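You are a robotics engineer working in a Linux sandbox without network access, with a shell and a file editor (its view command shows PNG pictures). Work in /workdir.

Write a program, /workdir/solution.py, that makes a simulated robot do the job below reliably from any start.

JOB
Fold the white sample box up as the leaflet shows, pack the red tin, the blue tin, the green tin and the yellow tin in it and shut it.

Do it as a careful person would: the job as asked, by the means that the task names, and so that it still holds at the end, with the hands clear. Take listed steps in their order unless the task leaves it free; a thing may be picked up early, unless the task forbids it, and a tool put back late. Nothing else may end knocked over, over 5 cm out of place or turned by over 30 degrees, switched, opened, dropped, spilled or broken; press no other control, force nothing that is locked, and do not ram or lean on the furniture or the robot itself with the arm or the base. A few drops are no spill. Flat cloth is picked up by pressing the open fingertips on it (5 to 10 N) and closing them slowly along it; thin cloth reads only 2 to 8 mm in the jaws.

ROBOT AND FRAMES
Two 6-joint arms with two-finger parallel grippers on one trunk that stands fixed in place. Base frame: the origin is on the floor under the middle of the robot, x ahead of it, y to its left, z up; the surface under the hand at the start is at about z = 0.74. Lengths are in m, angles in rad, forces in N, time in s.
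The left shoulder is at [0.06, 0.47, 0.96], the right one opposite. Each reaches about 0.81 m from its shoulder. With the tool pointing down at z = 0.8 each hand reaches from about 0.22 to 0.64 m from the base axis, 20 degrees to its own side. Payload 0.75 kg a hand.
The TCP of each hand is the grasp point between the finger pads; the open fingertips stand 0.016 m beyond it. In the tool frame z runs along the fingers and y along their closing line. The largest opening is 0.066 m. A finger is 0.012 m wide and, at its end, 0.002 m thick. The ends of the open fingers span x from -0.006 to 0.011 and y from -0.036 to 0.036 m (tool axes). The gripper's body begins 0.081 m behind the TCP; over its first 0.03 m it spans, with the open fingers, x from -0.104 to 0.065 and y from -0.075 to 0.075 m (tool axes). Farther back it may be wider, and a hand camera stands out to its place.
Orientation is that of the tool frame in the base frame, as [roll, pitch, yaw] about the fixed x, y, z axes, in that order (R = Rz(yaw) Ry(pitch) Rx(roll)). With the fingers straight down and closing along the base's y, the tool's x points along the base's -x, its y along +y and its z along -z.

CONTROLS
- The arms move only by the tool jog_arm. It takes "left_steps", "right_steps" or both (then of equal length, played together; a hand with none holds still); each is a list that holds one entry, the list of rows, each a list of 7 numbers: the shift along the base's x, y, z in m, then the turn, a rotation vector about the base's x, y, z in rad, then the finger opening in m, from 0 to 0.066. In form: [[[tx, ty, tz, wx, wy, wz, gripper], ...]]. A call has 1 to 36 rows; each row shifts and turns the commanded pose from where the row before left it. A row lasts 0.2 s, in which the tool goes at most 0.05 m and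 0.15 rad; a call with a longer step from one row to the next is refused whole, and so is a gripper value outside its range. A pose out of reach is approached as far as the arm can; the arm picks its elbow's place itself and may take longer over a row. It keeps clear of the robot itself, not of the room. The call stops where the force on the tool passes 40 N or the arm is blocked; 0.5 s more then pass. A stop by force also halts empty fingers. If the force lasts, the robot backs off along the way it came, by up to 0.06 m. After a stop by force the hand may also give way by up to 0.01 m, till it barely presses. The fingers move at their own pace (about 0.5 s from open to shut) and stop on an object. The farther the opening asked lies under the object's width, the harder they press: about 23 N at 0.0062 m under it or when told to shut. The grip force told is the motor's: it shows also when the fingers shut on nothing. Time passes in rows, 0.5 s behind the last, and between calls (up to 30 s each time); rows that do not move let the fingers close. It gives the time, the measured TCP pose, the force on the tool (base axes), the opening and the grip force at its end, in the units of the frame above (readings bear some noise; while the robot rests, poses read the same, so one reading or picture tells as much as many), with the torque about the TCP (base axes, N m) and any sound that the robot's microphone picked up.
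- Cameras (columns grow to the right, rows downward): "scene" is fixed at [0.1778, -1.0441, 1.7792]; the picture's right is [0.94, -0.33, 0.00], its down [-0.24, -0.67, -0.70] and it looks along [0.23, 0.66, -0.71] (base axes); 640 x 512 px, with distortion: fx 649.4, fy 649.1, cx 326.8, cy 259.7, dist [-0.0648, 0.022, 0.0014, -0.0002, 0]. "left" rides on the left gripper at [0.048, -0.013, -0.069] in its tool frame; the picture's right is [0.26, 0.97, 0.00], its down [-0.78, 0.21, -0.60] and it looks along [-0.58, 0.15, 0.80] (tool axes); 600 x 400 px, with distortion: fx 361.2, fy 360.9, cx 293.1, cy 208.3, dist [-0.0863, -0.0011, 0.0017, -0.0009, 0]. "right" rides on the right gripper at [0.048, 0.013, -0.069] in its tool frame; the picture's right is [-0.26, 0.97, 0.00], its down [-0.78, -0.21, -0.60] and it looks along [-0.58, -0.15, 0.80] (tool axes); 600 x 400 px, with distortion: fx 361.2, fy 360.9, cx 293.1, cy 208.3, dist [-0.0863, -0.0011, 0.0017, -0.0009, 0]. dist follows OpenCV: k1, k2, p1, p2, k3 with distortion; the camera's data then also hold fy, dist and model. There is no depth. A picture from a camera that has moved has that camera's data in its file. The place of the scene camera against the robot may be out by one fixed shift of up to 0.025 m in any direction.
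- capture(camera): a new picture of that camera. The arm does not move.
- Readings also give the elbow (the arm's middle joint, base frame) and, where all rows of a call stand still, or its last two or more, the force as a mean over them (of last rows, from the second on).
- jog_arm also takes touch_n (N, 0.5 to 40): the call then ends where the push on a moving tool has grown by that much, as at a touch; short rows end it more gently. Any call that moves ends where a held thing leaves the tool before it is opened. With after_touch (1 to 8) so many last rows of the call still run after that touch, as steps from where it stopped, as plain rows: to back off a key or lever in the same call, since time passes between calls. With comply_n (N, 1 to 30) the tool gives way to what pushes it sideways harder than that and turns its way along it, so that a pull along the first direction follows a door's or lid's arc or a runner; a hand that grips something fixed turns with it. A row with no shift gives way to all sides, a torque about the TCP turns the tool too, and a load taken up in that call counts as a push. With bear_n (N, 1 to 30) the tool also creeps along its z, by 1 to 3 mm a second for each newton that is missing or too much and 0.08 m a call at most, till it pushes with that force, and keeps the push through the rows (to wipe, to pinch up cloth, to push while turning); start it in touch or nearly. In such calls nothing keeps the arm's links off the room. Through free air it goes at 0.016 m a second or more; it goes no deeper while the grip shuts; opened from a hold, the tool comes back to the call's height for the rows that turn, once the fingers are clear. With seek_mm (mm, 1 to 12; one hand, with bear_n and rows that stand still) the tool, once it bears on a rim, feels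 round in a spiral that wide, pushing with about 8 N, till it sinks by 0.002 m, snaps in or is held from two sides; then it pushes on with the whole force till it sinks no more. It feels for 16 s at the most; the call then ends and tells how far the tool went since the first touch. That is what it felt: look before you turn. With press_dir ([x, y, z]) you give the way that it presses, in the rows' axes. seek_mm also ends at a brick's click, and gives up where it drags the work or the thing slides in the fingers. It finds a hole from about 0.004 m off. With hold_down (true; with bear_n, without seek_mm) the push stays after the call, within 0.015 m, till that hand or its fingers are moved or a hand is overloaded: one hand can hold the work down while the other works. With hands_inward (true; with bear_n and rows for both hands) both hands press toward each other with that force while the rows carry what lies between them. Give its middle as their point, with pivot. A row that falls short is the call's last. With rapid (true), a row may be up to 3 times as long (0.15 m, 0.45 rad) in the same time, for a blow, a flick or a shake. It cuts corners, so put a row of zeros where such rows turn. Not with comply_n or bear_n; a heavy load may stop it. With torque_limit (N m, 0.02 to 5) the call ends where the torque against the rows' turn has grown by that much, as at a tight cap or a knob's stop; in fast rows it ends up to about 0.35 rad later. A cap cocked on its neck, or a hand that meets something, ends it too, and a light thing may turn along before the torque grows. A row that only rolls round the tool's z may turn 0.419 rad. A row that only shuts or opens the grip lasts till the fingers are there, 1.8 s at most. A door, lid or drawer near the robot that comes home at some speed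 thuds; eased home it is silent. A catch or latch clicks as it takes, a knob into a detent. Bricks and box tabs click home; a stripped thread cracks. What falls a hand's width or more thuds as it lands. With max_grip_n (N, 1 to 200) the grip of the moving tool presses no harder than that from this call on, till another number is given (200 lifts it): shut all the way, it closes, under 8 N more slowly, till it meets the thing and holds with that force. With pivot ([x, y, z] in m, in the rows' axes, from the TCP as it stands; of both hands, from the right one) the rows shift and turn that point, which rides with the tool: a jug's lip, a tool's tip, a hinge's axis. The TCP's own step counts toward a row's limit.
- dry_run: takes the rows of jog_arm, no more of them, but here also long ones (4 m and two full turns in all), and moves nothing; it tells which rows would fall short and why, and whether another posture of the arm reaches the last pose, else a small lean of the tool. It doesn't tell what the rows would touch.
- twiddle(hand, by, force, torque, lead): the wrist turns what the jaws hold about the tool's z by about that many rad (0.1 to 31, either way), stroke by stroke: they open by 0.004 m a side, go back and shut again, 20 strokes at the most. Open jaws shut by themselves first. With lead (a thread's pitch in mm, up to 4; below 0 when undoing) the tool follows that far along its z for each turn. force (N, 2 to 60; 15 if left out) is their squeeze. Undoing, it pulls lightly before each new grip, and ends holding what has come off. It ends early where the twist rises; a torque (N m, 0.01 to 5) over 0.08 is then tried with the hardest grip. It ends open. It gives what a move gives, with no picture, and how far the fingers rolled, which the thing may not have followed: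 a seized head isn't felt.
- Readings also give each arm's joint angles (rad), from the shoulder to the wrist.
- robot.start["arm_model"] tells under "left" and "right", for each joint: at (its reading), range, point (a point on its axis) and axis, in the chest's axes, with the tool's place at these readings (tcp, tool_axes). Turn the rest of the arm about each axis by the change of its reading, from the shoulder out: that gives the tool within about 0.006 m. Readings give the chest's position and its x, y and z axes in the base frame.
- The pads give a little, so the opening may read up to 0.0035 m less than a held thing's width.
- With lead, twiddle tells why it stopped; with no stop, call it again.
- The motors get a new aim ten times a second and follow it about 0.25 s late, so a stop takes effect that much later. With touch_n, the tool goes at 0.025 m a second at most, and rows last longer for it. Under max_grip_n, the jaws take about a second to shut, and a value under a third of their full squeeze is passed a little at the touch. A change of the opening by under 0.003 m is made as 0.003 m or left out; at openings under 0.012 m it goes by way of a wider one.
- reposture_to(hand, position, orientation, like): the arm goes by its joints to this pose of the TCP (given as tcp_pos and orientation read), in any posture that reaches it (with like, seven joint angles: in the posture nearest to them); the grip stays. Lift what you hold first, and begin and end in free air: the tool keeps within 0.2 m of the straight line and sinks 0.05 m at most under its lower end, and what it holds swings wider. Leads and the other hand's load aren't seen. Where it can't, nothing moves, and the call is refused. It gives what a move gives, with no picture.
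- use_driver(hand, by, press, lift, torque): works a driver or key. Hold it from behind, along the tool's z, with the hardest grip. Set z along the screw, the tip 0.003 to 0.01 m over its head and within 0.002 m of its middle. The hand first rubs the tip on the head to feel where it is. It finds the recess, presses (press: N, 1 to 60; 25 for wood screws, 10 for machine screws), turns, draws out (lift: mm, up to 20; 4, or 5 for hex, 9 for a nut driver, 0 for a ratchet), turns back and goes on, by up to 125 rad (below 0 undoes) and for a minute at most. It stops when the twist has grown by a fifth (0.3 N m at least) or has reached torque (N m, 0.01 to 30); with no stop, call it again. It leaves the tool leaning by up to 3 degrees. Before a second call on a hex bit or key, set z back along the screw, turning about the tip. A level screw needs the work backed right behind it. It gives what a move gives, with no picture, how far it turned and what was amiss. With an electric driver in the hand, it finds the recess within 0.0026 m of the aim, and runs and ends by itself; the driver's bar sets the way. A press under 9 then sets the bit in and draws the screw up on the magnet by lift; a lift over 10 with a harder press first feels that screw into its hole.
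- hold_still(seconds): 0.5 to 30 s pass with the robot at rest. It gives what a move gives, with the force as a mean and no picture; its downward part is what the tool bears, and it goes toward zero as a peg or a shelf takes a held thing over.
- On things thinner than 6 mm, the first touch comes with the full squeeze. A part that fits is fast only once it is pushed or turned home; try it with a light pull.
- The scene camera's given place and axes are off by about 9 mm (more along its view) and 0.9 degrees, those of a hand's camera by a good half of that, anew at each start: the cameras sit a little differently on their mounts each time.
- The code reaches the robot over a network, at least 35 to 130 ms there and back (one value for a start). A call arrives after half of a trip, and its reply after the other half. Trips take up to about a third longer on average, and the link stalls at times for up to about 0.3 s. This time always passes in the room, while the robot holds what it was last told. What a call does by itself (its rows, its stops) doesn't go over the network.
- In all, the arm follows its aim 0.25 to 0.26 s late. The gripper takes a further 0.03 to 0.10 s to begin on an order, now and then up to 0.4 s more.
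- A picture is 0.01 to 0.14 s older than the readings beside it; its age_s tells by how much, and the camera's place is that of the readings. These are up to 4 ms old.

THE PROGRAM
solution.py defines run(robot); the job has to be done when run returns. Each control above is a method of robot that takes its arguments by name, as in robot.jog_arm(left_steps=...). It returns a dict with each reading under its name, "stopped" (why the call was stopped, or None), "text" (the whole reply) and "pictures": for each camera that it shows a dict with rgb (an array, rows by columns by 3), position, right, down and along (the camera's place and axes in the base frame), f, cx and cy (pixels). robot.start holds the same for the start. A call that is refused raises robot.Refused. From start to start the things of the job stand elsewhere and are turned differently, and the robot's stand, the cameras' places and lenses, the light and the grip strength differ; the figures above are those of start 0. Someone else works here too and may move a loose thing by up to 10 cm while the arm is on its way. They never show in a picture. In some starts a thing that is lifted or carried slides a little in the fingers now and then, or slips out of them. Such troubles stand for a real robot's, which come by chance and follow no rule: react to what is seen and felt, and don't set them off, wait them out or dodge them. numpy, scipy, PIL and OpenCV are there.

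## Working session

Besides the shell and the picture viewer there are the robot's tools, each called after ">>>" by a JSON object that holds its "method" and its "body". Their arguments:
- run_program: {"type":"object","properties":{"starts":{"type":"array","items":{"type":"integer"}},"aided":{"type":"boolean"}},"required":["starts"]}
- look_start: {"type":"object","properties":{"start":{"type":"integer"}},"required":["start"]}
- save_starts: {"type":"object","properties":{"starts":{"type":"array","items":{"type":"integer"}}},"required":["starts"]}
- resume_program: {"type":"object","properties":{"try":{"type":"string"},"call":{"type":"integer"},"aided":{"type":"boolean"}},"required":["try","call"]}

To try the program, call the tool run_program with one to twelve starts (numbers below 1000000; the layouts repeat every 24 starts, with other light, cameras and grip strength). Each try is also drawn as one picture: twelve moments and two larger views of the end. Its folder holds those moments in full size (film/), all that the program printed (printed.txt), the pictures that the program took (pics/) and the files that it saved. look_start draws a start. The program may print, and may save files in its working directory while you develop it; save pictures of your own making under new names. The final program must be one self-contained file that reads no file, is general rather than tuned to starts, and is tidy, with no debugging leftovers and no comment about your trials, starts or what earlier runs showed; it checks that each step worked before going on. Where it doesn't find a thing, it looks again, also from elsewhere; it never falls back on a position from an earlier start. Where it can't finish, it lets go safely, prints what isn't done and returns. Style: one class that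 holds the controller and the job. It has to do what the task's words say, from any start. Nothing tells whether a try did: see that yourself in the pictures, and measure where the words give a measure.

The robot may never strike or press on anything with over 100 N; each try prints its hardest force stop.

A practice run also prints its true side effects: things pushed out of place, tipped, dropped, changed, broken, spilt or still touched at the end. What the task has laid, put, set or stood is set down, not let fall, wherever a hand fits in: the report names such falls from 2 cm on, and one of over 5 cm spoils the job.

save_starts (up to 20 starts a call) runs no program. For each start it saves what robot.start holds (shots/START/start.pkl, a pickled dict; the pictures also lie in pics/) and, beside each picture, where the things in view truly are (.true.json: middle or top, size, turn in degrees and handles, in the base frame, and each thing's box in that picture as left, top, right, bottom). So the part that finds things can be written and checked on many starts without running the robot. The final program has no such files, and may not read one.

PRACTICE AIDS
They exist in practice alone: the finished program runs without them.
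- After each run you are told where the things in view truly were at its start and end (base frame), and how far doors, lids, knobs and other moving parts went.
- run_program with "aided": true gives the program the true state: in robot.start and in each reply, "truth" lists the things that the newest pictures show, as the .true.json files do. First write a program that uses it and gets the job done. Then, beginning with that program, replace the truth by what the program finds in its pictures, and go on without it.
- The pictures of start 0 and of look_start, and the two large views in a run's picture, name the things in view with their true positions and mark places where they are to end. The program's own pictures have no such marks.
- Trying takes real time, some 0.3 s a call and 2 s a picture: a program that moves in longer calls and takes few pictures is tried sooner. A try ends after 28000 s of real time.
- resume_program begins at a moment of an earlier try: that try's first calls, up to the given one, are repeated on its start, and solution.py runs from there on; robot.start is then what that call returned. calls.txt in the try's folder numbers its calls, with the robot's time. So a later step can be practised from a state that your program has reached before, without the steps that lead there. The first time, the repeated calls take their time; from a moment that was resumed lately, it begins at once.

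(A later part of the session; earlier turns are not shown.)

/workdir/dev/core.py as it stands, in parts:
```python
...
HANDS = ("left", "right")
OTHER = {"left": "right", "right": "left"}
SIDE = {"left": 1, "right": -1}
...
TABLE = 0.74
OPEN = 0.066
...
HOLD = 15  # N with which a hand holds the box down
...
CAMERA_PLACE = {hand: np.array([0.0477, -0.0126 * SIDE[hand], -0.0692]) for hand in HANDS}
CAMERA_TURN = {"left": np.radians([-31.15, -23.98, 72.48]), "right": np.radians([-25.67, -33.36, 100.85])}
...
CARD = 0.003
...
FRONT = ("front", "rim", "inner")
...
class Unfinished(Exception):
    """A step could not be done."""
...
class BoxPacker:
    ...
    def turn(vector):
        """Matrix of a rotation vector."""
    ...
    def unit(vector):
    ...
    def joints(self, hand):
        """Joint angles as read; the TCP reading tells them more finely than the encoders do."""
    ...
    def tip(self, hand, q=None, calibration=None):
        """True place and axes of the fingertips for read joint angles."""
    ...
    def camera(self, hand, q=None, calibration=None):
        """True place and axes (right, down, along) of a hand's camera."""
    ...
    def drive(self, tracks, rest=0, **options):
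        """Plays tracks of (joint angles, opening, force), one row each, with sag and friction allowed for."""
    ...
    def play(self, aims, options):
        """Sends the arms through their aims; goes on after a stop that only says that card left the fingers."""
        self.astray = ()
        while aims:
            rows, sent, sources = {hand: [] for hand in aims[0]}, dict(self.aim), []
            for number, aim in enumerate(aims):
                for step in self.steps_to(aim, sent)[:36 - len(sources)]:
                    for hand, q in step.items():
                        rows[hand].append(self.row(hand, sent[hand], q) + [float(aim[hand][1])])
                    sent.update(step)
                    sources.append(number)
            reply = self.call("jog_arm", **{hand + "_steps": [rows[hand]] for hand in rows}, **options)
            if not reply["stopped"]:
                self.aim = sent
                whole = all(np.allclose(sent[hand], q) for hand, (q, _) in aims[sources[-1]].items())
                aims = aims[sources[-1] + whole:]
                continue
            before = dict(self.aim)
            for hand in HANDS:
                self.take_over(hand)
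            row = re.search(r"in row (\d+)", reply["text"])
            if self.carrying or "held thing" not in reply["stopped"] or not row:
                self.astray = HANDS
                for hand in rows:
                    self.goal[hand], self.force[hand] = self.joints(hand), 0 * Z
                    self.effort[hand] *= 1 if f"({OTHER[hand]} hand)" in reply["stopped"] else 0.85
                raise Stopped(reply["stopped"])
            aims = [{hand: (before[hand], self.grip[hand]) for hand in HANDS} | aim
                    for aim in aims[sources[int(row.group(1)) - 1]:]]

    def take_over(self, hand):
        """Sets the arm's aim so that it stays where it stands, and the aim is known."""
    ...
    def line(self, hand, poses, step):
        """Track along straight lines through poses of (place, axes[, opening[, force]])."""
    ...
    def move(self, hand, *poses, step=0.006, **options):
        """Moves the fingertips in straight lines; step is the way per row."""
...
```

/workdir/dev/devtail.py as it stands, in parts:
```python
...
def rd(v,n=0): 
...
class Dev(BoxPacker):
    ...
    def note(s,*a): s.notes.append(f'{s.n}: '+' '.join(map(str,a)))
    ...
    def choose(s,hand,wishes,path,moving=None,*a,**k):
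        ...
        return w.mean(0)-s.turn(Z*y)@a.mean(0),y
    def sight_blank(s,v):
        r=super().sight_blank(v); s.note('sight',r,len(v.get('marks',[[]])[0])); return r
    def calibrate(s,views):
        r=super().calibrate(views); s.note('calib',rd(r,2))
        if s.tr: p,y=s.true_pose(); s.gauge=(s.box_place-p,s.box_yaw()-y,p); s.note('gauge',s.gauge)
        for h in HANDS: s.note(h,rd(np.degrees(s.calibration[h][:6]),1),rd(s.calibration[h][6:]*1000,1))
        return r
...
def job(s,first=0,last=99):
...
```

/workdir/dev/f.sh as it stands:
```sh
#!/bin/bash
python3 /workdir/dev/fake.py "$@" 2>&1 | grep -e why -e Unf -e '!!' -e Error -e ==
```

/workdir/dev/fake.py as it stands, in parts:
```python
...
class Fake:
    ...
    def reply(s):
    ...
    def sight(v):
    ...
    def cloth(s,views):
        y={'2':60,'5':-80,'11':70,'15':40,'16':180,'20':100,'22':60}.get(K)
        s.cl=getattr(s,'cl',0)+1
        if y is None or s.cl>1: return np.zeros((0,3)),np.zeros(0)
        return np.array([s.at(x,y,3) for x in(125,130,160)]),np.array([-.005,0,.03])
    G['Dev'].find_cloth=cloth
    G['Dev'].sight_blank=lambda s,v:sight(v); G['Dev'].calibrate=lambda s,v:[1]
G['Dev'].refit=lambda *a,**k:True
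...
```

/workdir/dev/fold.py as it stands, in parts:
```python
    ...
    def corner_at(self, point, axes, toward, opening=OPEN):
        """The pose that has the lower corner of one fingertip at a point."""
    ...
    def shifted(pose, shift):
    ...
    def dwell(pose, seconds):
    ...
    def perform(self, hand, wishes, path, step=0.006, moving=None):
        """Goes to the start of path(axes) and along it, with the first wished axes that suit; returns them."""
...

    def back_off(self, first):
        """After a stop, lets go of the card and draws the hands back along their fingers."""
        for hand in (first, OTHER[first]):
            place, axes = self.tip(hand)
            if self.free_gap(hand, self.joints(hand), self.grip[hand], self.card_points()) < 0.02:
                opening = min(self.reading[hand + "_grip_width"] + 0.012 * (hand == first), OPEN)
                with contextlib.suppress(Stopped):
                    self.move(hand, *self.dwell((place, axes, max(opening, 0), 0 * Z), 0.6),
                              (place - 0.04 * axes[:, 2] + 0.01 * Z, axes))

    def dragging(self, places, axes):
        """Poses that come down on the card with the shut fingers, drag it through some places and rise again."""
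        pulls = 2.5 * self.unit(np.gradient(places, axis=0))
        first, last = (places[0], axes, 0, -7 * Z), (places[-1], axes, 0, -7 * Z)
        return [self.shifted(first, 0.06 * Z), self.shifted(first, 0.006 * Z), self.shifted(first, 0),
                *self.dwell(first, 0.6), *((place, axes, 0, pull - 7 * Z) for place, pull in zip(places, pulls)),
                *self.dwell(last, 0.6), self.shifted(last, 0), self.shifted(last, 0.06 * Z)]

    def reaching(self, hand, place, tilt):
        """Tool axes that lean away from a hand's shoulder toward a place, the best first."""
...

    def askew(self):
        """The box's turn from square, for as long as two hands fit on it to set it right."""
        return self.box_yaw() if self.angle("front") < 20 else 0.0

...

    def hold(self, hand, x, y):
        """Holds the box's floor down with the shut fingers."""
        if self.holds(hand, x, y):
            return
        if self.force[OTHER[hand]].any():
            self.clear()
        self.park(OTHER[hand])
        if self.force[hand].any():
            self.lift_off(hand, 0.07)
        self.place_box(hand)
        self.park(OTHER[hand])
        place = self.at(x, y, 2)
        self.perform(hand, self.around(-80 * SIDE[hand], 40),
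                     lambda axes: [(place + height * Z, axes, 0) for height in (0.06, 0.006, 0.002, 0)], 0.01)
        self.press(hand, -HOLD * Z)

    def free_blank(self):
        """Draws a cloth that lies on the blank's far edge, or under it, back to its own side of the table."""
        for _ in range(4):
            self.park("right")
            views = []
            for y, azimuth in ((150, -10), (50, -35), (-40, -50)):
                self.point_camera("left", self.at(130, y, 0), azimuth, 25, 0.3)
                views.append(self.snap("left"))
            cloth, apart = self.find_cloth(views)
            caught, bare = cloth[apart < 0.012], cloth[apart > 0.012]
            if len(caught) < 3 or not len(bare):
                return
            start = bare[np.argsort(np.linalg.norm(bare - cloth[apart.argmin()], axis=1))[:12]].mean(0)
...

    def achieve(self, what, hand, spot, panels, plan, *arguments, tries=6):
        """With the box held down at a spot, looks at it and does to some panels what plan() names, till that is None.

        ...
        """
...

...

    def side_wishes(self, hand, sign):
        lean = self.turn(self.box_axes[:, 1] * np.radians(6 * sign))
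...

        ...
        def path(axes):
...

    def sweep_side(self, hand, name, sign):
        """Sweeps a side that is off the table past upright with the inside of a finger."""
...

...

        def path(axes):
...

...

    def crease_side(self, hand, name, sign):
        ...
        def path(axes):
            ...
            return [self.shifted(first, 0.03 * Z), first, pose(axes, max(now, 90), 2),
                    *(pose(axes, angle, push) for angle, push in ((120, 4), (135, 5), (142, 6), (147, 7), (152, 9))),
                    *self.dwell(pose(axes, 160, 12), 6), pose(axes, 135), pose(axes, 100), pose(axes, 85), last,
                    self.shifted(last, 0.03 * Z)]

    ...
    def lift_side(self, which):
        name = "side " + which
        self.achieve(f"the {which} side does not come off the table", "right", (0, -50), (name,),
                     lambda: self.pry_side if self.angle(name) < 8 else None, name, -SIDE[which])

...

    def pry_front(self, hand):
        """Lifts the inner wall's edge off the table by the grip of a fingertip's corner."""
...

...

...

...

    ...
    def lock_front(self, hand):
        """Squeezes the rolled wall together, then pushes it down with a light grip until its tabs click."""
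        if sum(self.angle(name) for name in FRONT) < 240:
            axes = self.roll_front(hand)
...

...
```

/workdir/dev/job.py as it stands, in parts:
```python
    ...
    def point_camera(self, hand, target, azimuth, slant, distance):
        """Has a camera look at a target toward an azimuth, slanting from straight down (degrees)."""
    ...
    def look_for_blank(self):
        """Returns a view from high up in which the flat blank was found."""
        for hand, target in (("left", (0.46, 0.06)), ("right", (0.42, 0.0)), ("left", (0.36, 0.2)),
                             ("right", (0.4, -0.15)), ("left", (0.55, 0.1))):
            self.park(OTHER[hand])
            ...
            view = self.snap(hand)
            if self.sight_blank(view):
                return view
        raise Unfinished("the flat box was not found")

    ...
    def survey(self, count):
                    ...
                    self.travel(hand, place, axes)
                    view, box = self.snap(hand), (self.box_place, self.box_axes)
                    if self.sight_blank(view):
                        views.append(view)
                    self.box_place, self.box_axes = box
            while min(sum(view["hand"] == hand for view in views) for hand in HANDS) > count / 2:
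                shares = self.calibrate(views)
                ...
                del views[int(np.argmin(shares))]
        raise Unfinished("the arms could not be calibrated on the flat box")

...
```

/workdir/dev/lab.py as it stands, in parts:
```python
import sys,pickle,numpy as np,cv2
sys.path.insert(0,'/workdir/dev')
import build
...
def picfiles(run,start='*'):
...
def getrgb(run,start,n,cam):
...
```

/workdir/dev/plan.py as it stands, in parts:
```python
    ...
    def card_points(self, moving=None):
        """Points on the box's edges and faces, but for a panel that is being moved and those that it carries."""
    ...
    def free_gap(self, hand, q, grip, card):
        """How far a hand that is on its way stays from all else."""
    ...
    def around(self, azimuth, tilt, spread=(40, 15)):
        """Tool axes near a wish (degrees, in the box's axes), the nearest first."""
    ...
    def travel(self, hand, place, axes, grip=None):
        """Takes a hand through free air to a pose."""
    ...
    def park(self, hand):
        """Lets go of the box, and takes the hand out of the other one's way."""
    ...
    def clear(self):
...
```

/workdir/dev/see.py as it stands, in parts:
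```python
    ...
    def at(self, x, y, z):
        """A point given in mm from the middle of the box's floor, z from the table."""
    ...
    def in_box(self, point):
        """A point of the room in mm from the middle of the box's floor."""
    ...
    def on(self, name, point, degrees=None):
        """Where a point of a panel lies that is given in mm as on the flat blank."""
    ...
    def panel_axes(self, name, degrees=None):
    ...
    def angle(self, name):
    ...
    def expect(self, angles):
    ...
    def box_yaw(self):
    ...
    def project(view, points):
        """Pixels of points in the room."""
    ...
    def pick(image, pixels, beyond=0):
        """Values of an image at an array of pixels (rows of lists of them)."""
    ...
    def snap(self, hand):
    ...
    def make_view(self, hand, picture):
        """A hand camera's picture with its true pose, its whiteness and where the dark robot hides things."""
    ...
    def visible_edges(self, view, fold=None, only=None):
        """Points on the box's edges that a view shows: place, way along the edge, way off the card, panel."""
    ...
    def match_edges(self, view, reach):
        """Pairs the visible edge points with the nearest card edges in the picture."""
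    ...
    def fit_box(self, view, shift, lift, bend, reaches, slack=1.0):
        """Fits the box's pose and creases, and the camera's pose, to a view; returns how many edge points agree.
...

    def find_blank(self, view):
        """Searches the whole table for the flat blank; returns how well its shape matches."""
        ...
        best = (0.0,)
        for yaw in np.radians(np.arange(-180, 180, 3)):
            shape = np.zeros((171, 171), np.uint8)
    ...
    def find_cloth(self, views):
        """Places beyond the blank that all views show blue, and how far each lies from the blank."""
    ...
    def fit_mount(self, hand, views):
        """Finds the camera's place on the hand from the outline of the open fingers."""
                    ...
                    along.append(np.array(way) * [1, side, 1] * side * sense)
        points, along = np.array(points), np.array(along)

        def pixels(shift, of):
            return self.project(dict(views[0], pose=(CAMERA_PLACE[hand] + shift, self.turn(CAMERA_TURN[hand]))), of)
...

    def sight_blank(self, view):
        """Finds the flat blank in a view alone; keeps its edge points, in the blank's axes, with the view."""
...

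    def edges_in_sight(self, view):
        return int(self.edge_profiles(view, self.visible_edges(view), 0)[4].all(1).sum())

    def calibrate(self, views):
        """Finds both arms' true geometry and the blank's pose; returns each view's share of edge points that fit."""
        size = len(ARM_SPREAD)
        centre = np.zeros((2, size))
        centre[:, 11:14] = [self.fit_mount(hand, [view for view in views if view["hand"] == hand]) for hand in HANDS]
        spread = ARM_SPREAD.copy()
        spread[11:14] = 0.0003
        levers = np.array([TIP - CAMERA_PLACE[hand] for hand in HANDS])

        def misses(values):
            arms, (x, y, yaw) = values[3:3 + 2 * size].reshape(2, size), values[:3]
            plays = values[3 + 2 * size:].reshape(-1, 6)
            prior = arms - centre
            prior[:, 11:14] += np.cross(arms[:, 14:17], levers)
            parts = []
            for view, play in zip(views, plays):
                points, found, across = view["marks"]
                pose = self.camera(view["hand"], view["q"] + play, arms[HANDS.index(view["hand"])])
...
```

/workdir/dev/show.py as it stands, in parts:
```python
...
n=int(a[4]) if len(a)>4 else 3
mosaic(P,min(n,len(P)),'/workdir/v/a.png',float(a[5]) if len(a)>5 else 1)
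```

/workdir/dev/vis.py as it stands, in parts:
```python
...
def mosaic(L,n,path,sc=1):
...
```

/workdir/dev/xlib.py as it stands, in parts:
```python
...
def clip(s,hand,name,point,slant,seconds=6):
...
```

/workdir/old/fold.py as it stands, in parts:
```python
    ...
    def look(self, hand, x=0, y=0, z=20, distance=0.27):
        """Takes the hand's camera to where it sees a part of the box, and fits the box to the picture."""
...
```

```bash
cd /workdir
cat >> dev/lab.py <<'EOF'
_L=functools.lru_cache(16)(getlog); _S=functools.lru_cache(16)(getstates)
def devat(run,start,n):
    st=copy.deepcopy(_S(run,start)[n])
    class R: start=st['reading']
    s=Dev(R); s.__dict__.update(st); return s
def viewat(s,run,start,n):
    name,k,r=_L(run,start)[n]; h=k['camera']; s.reading=_S(run,start)[n]['reading']
    return s.make_view(h,dict(r['pictures'][h],rgb=getrgb(run,start,n,h)))
EOF
python3 - <<'EOF'
import sys; sys.path.insert(0,'/workdir/dev')
from lab import *
ims=[]
for st,hi in ((5,33),(2,31)):
    V={h:[] for h in HANDS}
    for n in picfiles(48,st):
        if n>hi: break
        s=devat(48,st,n); v=viewat(s,48,st,n); sc=s.find_blank(v); p0=s.box_place.copy(); y0=np.degrees(s.box_yaw())
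        a=s.fit_box(v,0.05,0.02,0,(20,14,9,6,4,3,2),slack=0); e=s.edges_in_sight(v)
        print(st,n,v['hand'],round(sc,2),rd(p0*1000),rd(y0),rd(s.box_place*1000),rd(np.degrees(s.box_yaw())),a,e)
        if a>80 and a>.75*e: V[v['hand']].append(v)
        else:
            im=v['rgb'].copy()
            for p in s.project(v,s.visible_edges(v)[0]): cv2.circle(im,tuple(map(int,p)),1,(255,0,0),-1)
            ims.append(im)
    if st==5: ims.append(np.max([v['rgb'] for v in V['right']],0))
mosaic(ims,3,'/workdir/v/a.png',0.8)
EOF
```

```text
5 6 left 0.69 [472, 30, 741] 12 [464, 32, 748] 15 269 303
5 9 left 0.46 [476, 42, 741] 18 [479, 43, 768] 15 115 206
5 11 left 0.56 [480, 18, 741] 9 [457, 20, 752] 16 143 181
5 13 left 0.65 [472, -2, 741] 6 [440, 6, 753] 12 220 270
5 15 left 0.47 [436, 50, 741] 12 [437, 29, 731] 13 179 223
5 18 left 0.62 [460, -2, 741] 12 [457, -1, 751] 13 106 222
5 20 left 0.49 [480, 38, 741] 18 [457, 29, 734] 15 249 252
5 23 right 0.53 [464, -10, 741] 18 [453, 13, 740] 20 228 231
5 25 right 0.61 [448, 34, 741] 18 [450, 27, 748] 21 111 293
5 27 right 0.53 [468, -14, 741] 18 [454, 13, 740] 19 204 211
5 29 right 0.5 [460, 14, 741] 24 [444, 17, 749] 20 131 148
5 31 right 0.62 [460, 2, 741] 9 [455, 10, 735] 19 245 289
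5 33 right 0.49 [468, 10, 741] 18 [454, 34, 755] 20 196 231
2 6 left 0.76 [484, -62, 741] 0 [479, -62, 751] -1 261 316
2 8 left 0.62 [464, -62, 741] 0 [469, -57, 749] -1 169 212
2 10 left 0.66 [468, -66, 741] 0 [469, -56, 740] -2 242 295
2 12 left 0.54 [472, -58, 741] 0 [475, -54, 746] -1 149 189
2 14 left 0.58 [488, -82, 741] 0 [477, -63, 747] -1 198 246
2 16 left 0.71 [480, -90, 741] -3 [483, -65, 752] -1 232 296
2 18 left 0.6 [472, -74, 741] 0 [472, -58, 748] -1 209 224
2 21 right 0.61 [472, -42, 741] -3 [470, -51, 745] -4 179 209
2 23 right 0.74 [504, 134, 741] 180 [498, 142, 738] 178 120 404
2 25 right 0.48 [480, 122, 741] 171 [483, 116, 727] 176 65 198
2 27 right 0.49 [456, -54, 741] -6 [467, -58, 738] -2 160 189
2 29 right 0.35 [576, -146, 741] -132 [576, -154, 745] -135 66 350
2 31 right 0.63 [484, -50, 741] -3 [486, -56, 755] -5 217 252
```

View /workdir/v/a.png

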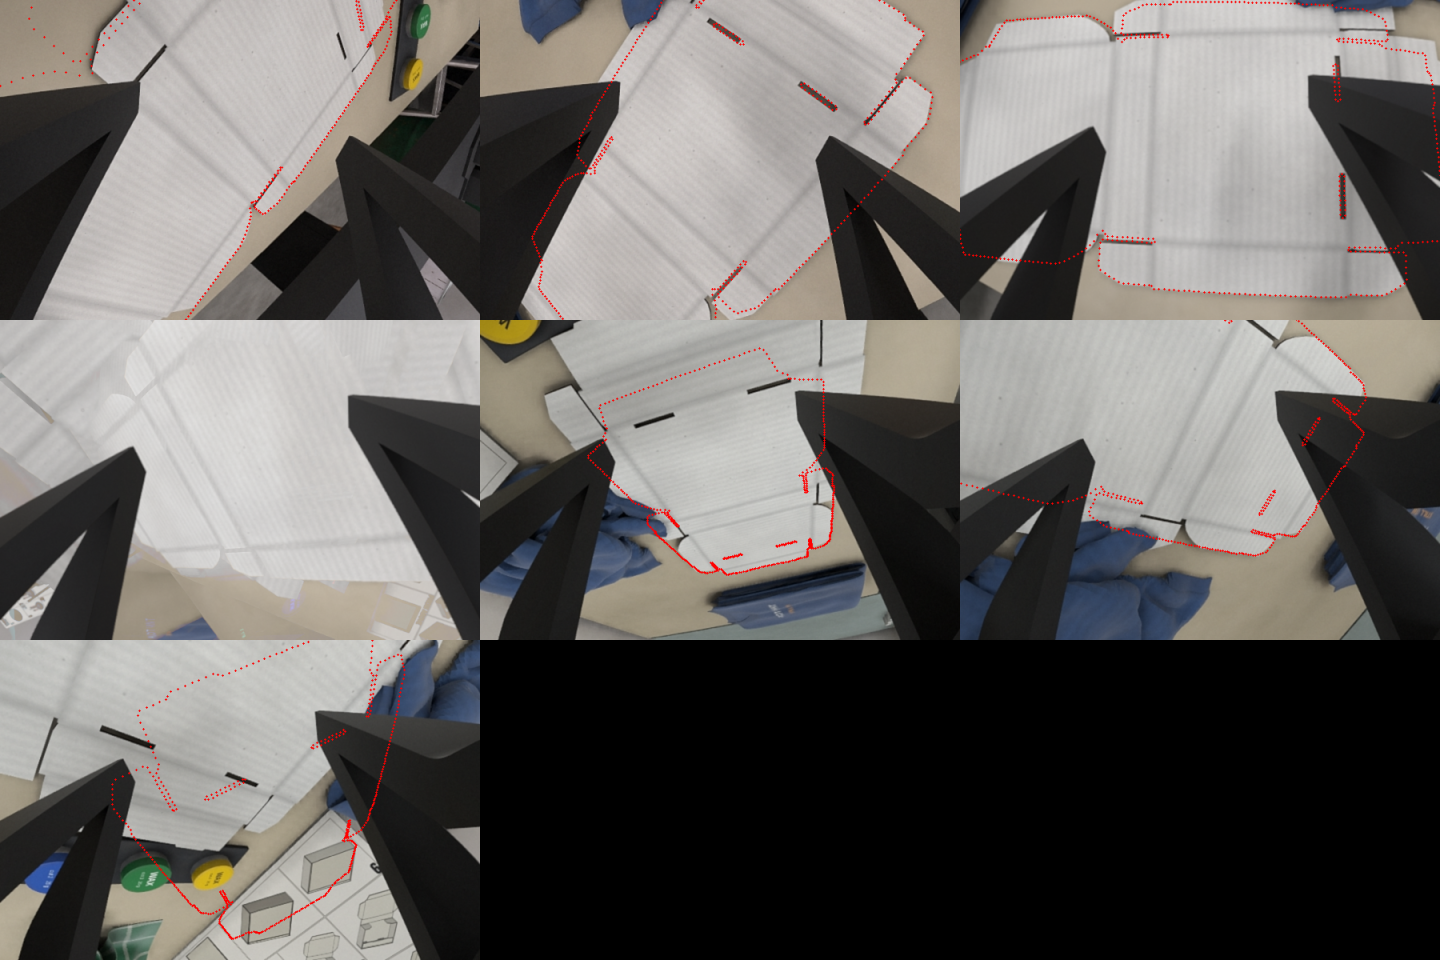

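```bash
cd /workdir && python3 - <<'EOF'
import re
p='dev/see.py'; t=open(p).read()
old=t[t.index('        def pixels(shift, of):'):t.index('    def sight_blank(self, view):')]
new='''        lens = dict(views[0], pose=(CAMERA_PLACE[hand], self.turn(CAMERA_TURN[hand])))

        def outline(shift):
            here = self.project(lens, points - shift)
            return here, self.unit(self.project(lens, points + 1e-5 * along - shift) - here)[..., ::-1] * [1, -1]

        shifts = np.array(list(itertools.product(np.arange(-0.021, 0.022, 0.0015), repeat=3)))
        here, across = outline(shifts[:, None])
        contrast = self.pick(shade, here + 7 * across).clip(0, 0.7) - self.pick(shade, here - 7 * across, 1)
        shift = shifts[contrast.sum(1).argmax()]
        for reach in (12, 7, 4):
            here, across = outline(shift)
            offsets = np.arange(-reach - 3, reach + 3, 0.25)
            profile = self.pick(shade, here[:, None] + offsets[:, None] * across[:, None], 1)
            found = here + offsets[12 + (profile[:, 16:-8] - profile[:, 8:-16]).argmax(1), None] * across
            shift = least_squares(lambda s: ((outline(s)[0] - found) * across).sum(1), shift,
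                                  loss="soft_l1", f_scale=reach / 8, x_scale=0.001).x
        return shift

'''
t=t.replace('        points, along = np.array(points), np.array(along)\n\n'+old,'        points, along = np.array(points), np.array(along)\n'+new)
open(p,'w').write(t)
EOF
python3 - <<'EOF'
import sys; sys.path.insert(0,'/workdir/dev')
from lab import *
for run,st,hi in ((48,5,33),(48,2,31),(48,0,35),(48,13,34),(48,16,31),(48,17,31),(48,22,33),(47,7,40)):
    V={h:[] for h in HANDS}
    for n in picfiles(run,st):
        if n>hi: break
        s=devat(run,st,n); v=viewat(s,run,st,n); V[v['hand']].append(v)
    t=time.time()
    print(st,[ (rd(s.fit_mount(h,V[h])*1000,1),rd(s.fit_mount(h,V[h][:2])*1000,1)) for h in HANDS],round(time.time()-t,1))
EOF
grep -h -e '^[0-9]*: left' -e '^[0-9]*: right' runs/048_start{0,13}/notes.txt | head -4
```

```text
5 [([-3.6, -1.5, 5.6], [-3.6, -1.5, 5.6]), ([-5.1, -3.4, 5.4], [-5.1, -3.4, 5.4])] 0.9
2 [([7.7, 2.6, -1.2], [7.7, 2.6, -1.2]), ([-4.6, 3.8, -4.8], [-4.6, 3.8, -4.8])] 0.8
0 [([-8.0, 3.5, 10.3], [-8.0, 3.5, 10.3]), ([-1.0, 1.8, -0.3], [-1.0, 1.8, -0.3])] 0.8
13 [([6.4, 2.0, -7.6], [6.4, 2.0, -7.7]), ([-6.2, 0.3, -2.1], [-6.2, 0.3, -2.1])] 0.7
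16 [([0.3, 8.3, 3.5], [0.3, 8.3, 3.5]), ([2.8, -0.7, 2.3], [2.8, -0.7, 2.2])] 0.7
17 [([-7.4, -0.1, 1.3], [-7.4, -0.1, 1.3]), ([8.7, -1.3, -8.8], [8.7, -1.3, -8.8])] 0.8
22 [([1.9, 2.3, 1.1], [1.9, 2.3, 1.2]), ([-3.7, -0.1, 3.5], [-3.7, -0.1, 3.5])] 0.8
7 [([4.4, -0.7, -3.5], [4.5, -0.7, -3.6]), ([-1.7, -0.9, 4.4], [-1.7, -0.9, 4.4])] 0.8
35: left [-1.0, 0.2, 0.1, 1.5, -0.6, -2.7] [-0.8, 0.9, 0.9, -0.4, -1.4, -8.9, 3.9, 10.0, 5.0, 3.6, -4.2]
35: right [-0.6, -0.3, 0.6, 1.7, 0.7, -1.2] [0.8, -0.9, 1.5, 0.0, 1.4, -1.1, 1.6, -0.4, -2.8, -0.5, -1.9]
34: left [-0.1, -0.6, -0.1, -0.1, -1.5, 2.1] [0.2, -3.1, -5.3, 3.4, 0.5, 5.4, 1.8, -7.8, -4.4, 2.0, 0.0]
34: right [0.5, 0.7, -0.5, -2.4, -0.6, -0.9] [-0.2, 3.1, 1.3, -1.0, -3.2, -5.2, 1.0, -1.7, 8.4, -9.8, -1.0]
```

```bash
cd /workdir && python3 - <<'EOF'
p='dev/see.py'; t=open(p).read()
old=t[t.index('    def sight_blank(self, view):'):t.index('    def edges_in_sight')]
new='''    def sight_blank(self, view, turn):
        """Finds the flat blank in a view, where it was or turned by up to so many degrees; notes its edges there."""
        view["pose"] = self.camera(view["hand"], view["q"])
        yaws = self.box_yaw() + np.radians(np.arange(-turn, turn, 3))
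        for search in (False, True):
            if search and self.find_blank(view, yaws) < 0.1:
                break
            agreeing = self.fit_box(view, 0.05, 0.02, 0, (20, 14, 9, 6, 4, 3, 2), slack=0)
            if agreeing > max(80, 0.72 * self.edges_in_sight(view)):
                points, _, found, across = self.match_edges(view, 2)
                view["marks"] = (points - self.box_place) @ self.box_axes, found, across
                return True
        return False

'''
t=t.replace(old,new)
t=t.replace('def find_blank(self, view):','def find_blank(self, view, yaws):').replace('for yaw in np.radians(np.arange(-180, 180, 3)):','for yaw in yaws:')
t=t.replace('''    def calibrate(self, views):''','''    def fit_arms(self, views, mounts):''')
t=t.replace('''        centre[:, 11:14] = [self.fit_mount(hand, [view for view in views if view["hand"] == hand]) for hand in HANDS]
''','''        centre[:, 11:14] = mounts
''')
t+='''
    def calibrate(self, views):
        """Calibrates the arms on those views of the flat blank that agree; returns whether they are enough."""
        mounts = [self.fit_mount(hand, [view for view in views if view["hand"] == hand]) for hand in HANDS]
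        for hand, mount in zip(HANDS, mounts):
            if not self.calibration[hand].any():
                self.calibration[hand][11:14] = mount
        for _ in range(2):
            box, good = (self.box_place, self.box_axes), []
            for view in views:
                if self.sight_blank(view, 18):
                    good.append(view)
                self.box_place, self.box_axes = box
            while good and min(shares := self.fit_arms(good, mounts)) < 0.8:
                del good[int(np.argmin(shares))]
        return all(sum(view["hand"] == hand for view in good) > len(views) / 4 for hand in HANDS)
'''
open(p,'w').write(t)
p='dev/job.py'; t=open(p).read()
t=t.replace('''            if self.sight_blank(view):
                return view
''','''            if self.sight_blank(view, 180):
                return view
            self.box_place = box
''').replace('''        """Returns a view from high up in which the flat blank was found."""
''','''        """Returns a view from high up in which the flat blank was found."""
        box = self.box_place
''')
old=t[t.index('                    view, box = self.snap(hand)'):t.index('        raise Unfinished("the arms could not')]
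t=t.replace(old,'''                    views.append(self.snap(hand))
            if self.calibrate(views):
                return
''')
t=t.replace("box = self.box_place\n","box = self.box_place, self.box_axes\n").replace("self.box_place = box\n","self.box_place, self.box_axes = box\n")
open(p,'w').write(t)
p='dev/devtail.py'; t=open(p).read()
t=t.replace('''    def sight_blank(s,v):
        r=super().sight_blank(v); s.note('sight',r,len(v.get('marks',[[]])[0])); return r
''','''    def fit_arms(s,*a):
        r=super().fit_arms(*a); s.note('fit',rd(np.array(r)*100)); return r
''').replace("s.note('calib',rd(r,2))","s.note('calib',r,len(views))")
open(p,'w').write(t)
p='dev/fake.py'; t=open(p).read()
t=t.replace("lambda s,v:sight(v)","lambda s,v,t:sight(v)")
open(p,'w').write(t)
EOF
python3 - <<'EOF'
import sys; sys.path.insert(0,'/workdir/dev')
from lab import *
for run,st,hi in ((48,5,33),(48,2,31),(48,0,35),(48,22,33)):
    V=[]
    for n in picfiles(run,st):
        if n>hi: break
        s=devat(run,st,n); V.append(viewat(s,run,st,n))
    t=time.time(); s.box_place=np.array([0,0,.7415]); s.box_axes=np.eye(3)
    print(st,s.sight_blank(V[0],180),s.calibrate(V),round(time.time()-t,1)); print('\n'.join(s.notes))
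EOF
```

```text
5 True True 4.0
33: fit [98, 88, 97, 93, 85, 99, 99, 91, 100, 90, 94, 91]
33: fit [98, 96, 88, 97, 93, 85, 100, 100, 92, 100, 90, 94, 91]
33: calib True 13
33: gauge (array([-0.0064, -0.0021, -0.0011]), np.float64(-0.003870854601446705), array([0.4498, 0.019 , 0.7426]))
33: left [1.4, 0.6, -0.3, -5.2, 1.0, -2.1] [0.3, 2.8, 2.1, -5.6, 1.0, -3.1, -1.1, 5.8, 8.9, -10.3, -2.2]
33: right [-0.9, -0.4, 0.1, 2.9, 1.6, -0.7] [-0.3, -2.8, -0.4, 0.0, 5.8, -5.8, -3.2, 5.4, 0.1, 4.9, 0.2]
2 True True 3.5
31: fit [89, 88, 94, 93, 90, 92, 94, 95, 96, 97, 91]
31: fit [89, 88, 95, 93, 90, 92, 94, 91, 96, 99, 98, 94, 92]
31: calib True 13
31: gauge (array([-0.0131, -0.0023, -0.0039]), np.float64(-0.004771854181399401), array([ 0.471 , -0.0588,  0.7454]))
31: left [-1.2, 0.6, -0.1, 0.8, 0.5, 1.9] [-0.1, 0.9, 4.5, -1.2, 12.0, 7.2, 2.4, -0.9, -0.7, -0.8, 3.7]
31: right [1.0, 0.4, 0.6, -1.9, 1.2, 2.5] [0.1, -0.9, 3.2, 3.8, 9.7, -4.5, 3.9, -4.6, 0.8, -2.6, 3.0]
0 True True 3.3
35: fit [97, 97, 95, 99, 95, 98, 97, 98, 96, 99, 91, 95]
35: fit [97, 97, 96, 99, 95, 99, 97, 98, 96, 99, 91, 96]
35: calib True 13
35: gauge (array([-0.0044, -0.0016,  0.0005]), np.float64(0.0001456447813712458), array([0.4274, 0.0194, 0.741 ]))
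35: left [-1.0, 0.3, 0.2, 1.5, -0.6, -2.8] [-0.8, 1.1, -0.0, -0.2, -5.1, -8.8, 4.2, 10.0, 6.4, 2.3, -3.8]
35: right [-0.6, -0.3, 0.6, 1.7, 0.7, -1.2] [0.8, -1.1, 1.5, -0.0, 1.4, -1.1, 1.6, -0.4, -2.8, -0.5, -1.9]
22 True True 3.4
33: fit [92, 95, 91, 90, 95, 98, 98, 89, 96, 88, 94, 94, 92]
33: fit [93, 95, 92, 91, 95, 98, 96, 89, 96, 87, 94, 94, 92]
33: calib True 13
33: gauge (array([-0.002 ,  0.0014, -0.0033]), np.float64(0.005402490337730492), array([0.439 , 0.0198, 0.7448]))
33: left [1.5, -0.3, 0.4, -4.3, 0.1, -0.3] [1.0, 2.4, 1.4, -2.2, 12.2, 1.2, 3.4, 1.1, 14.2, 1.8, -1.1]
33: right [0.5, 0.2, -0.5, -0.0, -1.1, 1.5] [-1.0, -2.4, -2.6, 9.1, 12.6, -3.3, -0.1, 3.9, -3.5, -7.5, 1.8]
```

```bash
cd /workdir && python3 - <<'EOF'
def sub(p,a,b,new):
    t=open(p).read(); i=t.index(a); j=t.index(b,i); open(p,'w').write(t[:i]+new+t[j:])
def rep(p,a,b):
    t=open(p).read(); assert t.count(a)==1,(a,t.count(a)); open(p,'w').write(t.replace(a,b))
open('dev/ed.py','w').write('''def sub(p,a,b,new):
    p='/workdir/dev/'+p+'.py'; t=open(p).read(); i=t.index(a); j=t.index(b,i) if b else len(t); open(p,'w').write(t[:i]+new+t[j:])
def rep(p,a,b):
    p='/workdir/dev/'+p+'.py'; t=open(p).read(); assert t.count(a)==1,(a,t.count(a)); open(p,'w').write(t.replace(a,b))
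''')
rep('dev/core.py','''                for hand in rows:
                    self.goal[hand], self.force[hand] = self.joints(hand), 0 * Z
                    self.effort[hand] *= 1 if f"({OTHER[hand]} hand)" in reply["stopped"] else 0.85
''','''                for hand in rows:
                    spared = f"({OTHER[hand]} hand)" in reply["stopped"]
                    self.effort[hand] *= 1 if spared else 0.85
                    if spared and self.force[hand][2] == -HOLD:
                        self.force[hand] = -HOLD * Z
                    else:
                        self.goal[hand], self.force[hand] = self.joints(hand), 0 * Z
''')
F='dev/fold.py'
sub(F,'    def back_off','    def dragging','''    def back_off(self, first):
        """After a stop, lets go of the card and draws the hands back along their fingers, but for one that holds."""
        for hand in (first, OTHER[first]):
            place, axes = self.tip(hand)
            near = self.free_gap(hand, self.joints(hand), self.grip[hand], self.card_points()) < 0.02
            if near and not self.force[hand].any():
                opening = min(self.reading[hand + "_grip_width"] + 0.012 * (hand == first), OPEN)
                with contextlib.suppress(Stopped):
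                    self.move(hand, *self.dwell((place, axes, max(opening, 0), 0 * Z), 0.6),
                              (place - 0.04 * axes[:, 2] + 0.01 * Z, axes))

''')
sub(F,'    def askew','    def hold(self','''    def slide_blank(self):
        """Drags the blank under the fingertips, by both its ends, to its working place."""
        middle, yaw = self.at(0, 0, 2), self.box_yaw()
        shift = np.r_[self.bench - middle[:2], 0]
        shares = np.linspace(0, 1, int((np.linalg.norm(shift) + 0.25 * abs(yaw)) / 0.005) + 4)
        flat = self.on("inner", (0, -163, -1.5))[2] < TABLE + 0.009
        tracks = {}
        self.park("left")
        for hand, y in (("right", -142 if flat else -20), ("left", 260)):
            places = [middle + shift * [share, min(1.5 * share, 1), 0]
                      + self.turn(-Z * yaw * share) @ (self.at(0, y, 2) - middle) for share in shares]
            path = functools.partial(self.dragging, np.array(places))
            poses = path(self.choose(hand, self.reaching(hand, np.mean(places, axis=0), 25), path))
            self.travel(hand, *poses[0][:3])
            tracks[hand] = self.line(hand, poses[1:], 0.01)
        self.drive(tracks)

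    def slide_tray(self):
        """Draws the box by its locked front wall to its working place."""
        place, back = self.at(0, -78, 24), self.turn(-Z * self.box_yaw())
        end = np.r_[self.bench, self.box_place[2]] + back @ (place - self.box_place)

        def path(axes):
            return [(place + 0.04 * Z, axes, 0.035), (place, axes, 0.035), *self.dwell((place, axes, 0.006), 1),
                    *self.dwell((end, back @ axes, 0.006), 0.6), *self.dwell((end, back @ axes, 0.035), 1),
                    (end + 0.04 * Z, back @ axes, 0.035)]

        self.park("left")
        self.perform("right", self.around(0, 10, (0, 10)), path)

    def place_box(self, hand):
        """Looks at the box, and slides it to its working place, square to the robot, if it is not there."""
        for allowed in (0.009, 0.009, 0.012, 0.015, 0.02, 0.025):
            self.park(OTHER[hand])
            self.look(hand)
            if np.abs(self.box_place[:2] - self.bench).max() < allowed and abs(self.box_yaw()) < 7 * allowed:
                return
            try:
                self.slide_tray() if self.front_rolled() else self.slide_blank()
                self.box_place, self.box_axes = np.r_[self.bench, TABLE + CARD / 2], np.eye(3)
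            except Stopped:
                self.back_off("right")
        raise Unfinished("the box could not be slid to where both hands reach it")

    def holds(self, hand, x, y):
        miss = np.abs(self.tip(hand)[0] - self.at(x, y, 5))
        return self.force[hand].any() and np.all(miss < [0.015, 0.015, 0.008]) and abs(self.box_yaw()) < 0.18

''')
sub(F,'    def free_blank','    def achieve','''    def pull_cloth(self, hand, place):
        """Pinches the cloth beside the blank and pulls it away."""
        def path(axes):
            pinch = [(place, axes, opening, -5 * Z) for opening in np.linspace(OPEN, 0, 8)]
            end = place + 0.07 * X + 0.012 * Z
            return [self.shifted(pinch[0], 0.06 * Z), self.shifted(pinch[0], 0.008 * Z), *self.dwell(pinch[0], 0.6),
                    *pinch, *self.dwell(pinch[-1], 1), self.shifted(pinch[-1], 0.006 * Z),
                    *self.dwell((end, axes, 0, 5 * X), 1), *self.dwell((end, axes, OPEN, 0 * Z), 1),
                    (end + 0.07 * Z, axes, OPEN)]

        self.perform(hand, self.around(-20 * SIDE[hand], 35, (20, 15)), path)

    def free_blank(self):
        """Pulls a cloth that lies on the blank's far edge, or under it, back to its own side of the table."""
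        for _ in range(5):
            self.park("right")
            self.look("left")
            views = []
            for y, azimuth in ((150, -10), (50, -35), (-40, -50)):
                self.point_camera("left", self.at(130, y, 0), azimuth, 25, 0.3)
                views.append(self.snap("left"))
            cloth, apart = self.find_cloth(views)
            bare = cloth[apart > 0.016]
            if np.sum(apart < 0.012) < 3 or not len(bare):
                return
            nearest = np.argsort(np.linalg.norm(bare - cloth[apart.argmin()], axis=1))[:20]
            x, y, _ = self.in_box(bare[nearest].mean(0))
            hand = "left" if y > -10 else "right"
            try:
                self.hold(OTHER[hand], -50, np.clip(y, -50, 50))
                self.look(hand)
                self.pull_cloth(hand, self.at(x, y, 2))
            except Stopped:
                self.back_off(hand)
            self.clear()

''')
sub(F,'    def side_wishes','    def sweep_side','''    def side_wishes(self, hand, sign, tilt=30):
        lean = self.turn(self.box_axes[:, 1] * np.radians(6 * sign))
        return [lean @ axes for axes in self.around(-90 * SIDE[hand], tilt, (0, 10))]

    def pry_side(self, hand, name, sign):
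        """Lifts a flat side by the grip of a fingertip's corner on its edge."""
        inward = -sign * self.box_axes[:, 0]

        def pose(axes, depth, angle, push=0, lift=0):
            point = self.on(name, (sign * (130.8 - depth), -58, -1.5), angle)
            return *self.corner_at(point, axes, inward), self.panel_axes(name, angle) @ [-sign * push, 0, lift]

        def path(axes):
            first, last = pose(axes, -6, 0), pose(axes, 0, 50)
            return [self.shifted(first, 0.02 * Z), *self.dwell(first, 0.6), pose(axes, -4, 0, 0, -3),
                    *(pose(axes, 1, *stage) for stage in ((0, 11, -4), (8, 11, 4), (20, 10, 5), (35, 10, 6), (50, 9, 7))),
                    *self.dwell(pose(axes, 1, 55, 7, 7), 1), last, self.shifted(last, 0.008 * Z - 0.025 * inward)]

        self.perform(hand, self.side_wishes(hand, sign, 40), path, 0.003)
        self.expect({name: 22})

''')
rep(F,'''                    *(pose(axes, angle, push) for angle, push in ((120, 4), (135, 5), (142, 6), (147, 7), (152, 9))),
                    *self.dwell(pose(axes, 160, 12), 6), pose(axes, 135), pose(axes, 100), pose(axes, 85), last,
                    self.shifted(last, 0.03 * Z)]''','''                    pose(axes, 120, 4), *(pose(axes, *stage) for stage in np.linspace((135, 5), (160, 12), 25)),
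                    *self.dwell(pose(axes, 160, 12), 5), pose(axes, 135), pose(axes, 100), pose(axes, 85), last,
                    self.shifted(last, 0.03 * Z)]''')
rep(F,'"right", (0, -50), (name,),\n                     lambda: self.pry_side if self.angle(name) < 8 else','"right", (0, -35), (name,),\n                     lambda: self.pry_side if self.angle(name) < 11 else')
rep(F,'''    def pry_front(self, hand):''','''    def front_rolled(self):
        return sum(self.angle(name) for name in FRONT) > 240

    def pry_front(self, hand):''')
rep(F,'if sum(self.angle(name) for name in FRONT) < 240:','if not self.front_rolled():')
EOF
cat > dev/xa.py <<'EOF'
def exp(s):
    global CHEAT,VIEWS; CHEAT=True; VIEWS=2
    job(s,0,6)
EOF
python3 dev/build.py xa; for a in "2" "5" "16 -.215" "0" "11" "15 -.29" "20" "22"; do echo "# $a"; dev/f.sh $a; done
```

```text
# 2
==  0@0 1@31 2@34 3@93 4@107 5@114 6@138 151 433
# 5
==  0@0 1@34 2@36 3@95 4@109 5@116 6@140 153 431
# 16 -.215
==  0@0 1@31 2@33 3@94 4@108 5@115 6@139 154 444
# 0
==  0@0 1@34 2@37 3@96 4@110 5@117 6@141 154 433
# 11
==  0@0 1@33 2@35 3@94 4@108 5@115 6@139 152 433
# 15 -.29
==  0@0 1@32 2@35 3@94 4@107 5@114 6@134 147 403
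# 20
==  0@0 1@33 2@36 3@95 4@109 5@116 6@140 153 438
# 22
==  0@0 1@32 2@34 3@93 4@107 5@114 6@138 151 430
```

```bash
cd /workdir && sed -i 's/for x in(125,130,160)\]),np.array(\[-.005,0,.03\])/for x in(120,125,130,152)]),np.array([-.01,-.005,0,.022])/' dev/fake.py && for a in "2" "5" "16 -.215" "15 -.29" "20"; do echo "# $a"; dev/f.sh $a; done
```

```text
# 2
==  0@0 1@31 2@34 3@115 4@129 5@136 6@160 173 498
# 5
==  0@0 1@34 2@36 3@116 4@130 5@137 6@161 174 489
# 16 -.215
==  0@0 1@31 2@33 3@116 4@130 5@137 6@161 176 508
# 15 -.29
==  0@0 1@32 2@35 3@116 4@129 5@136 6@156 169 472
# 20
==  0@0 1@33 2@36 3@117 4@131 5@138 6@162 175 501
```

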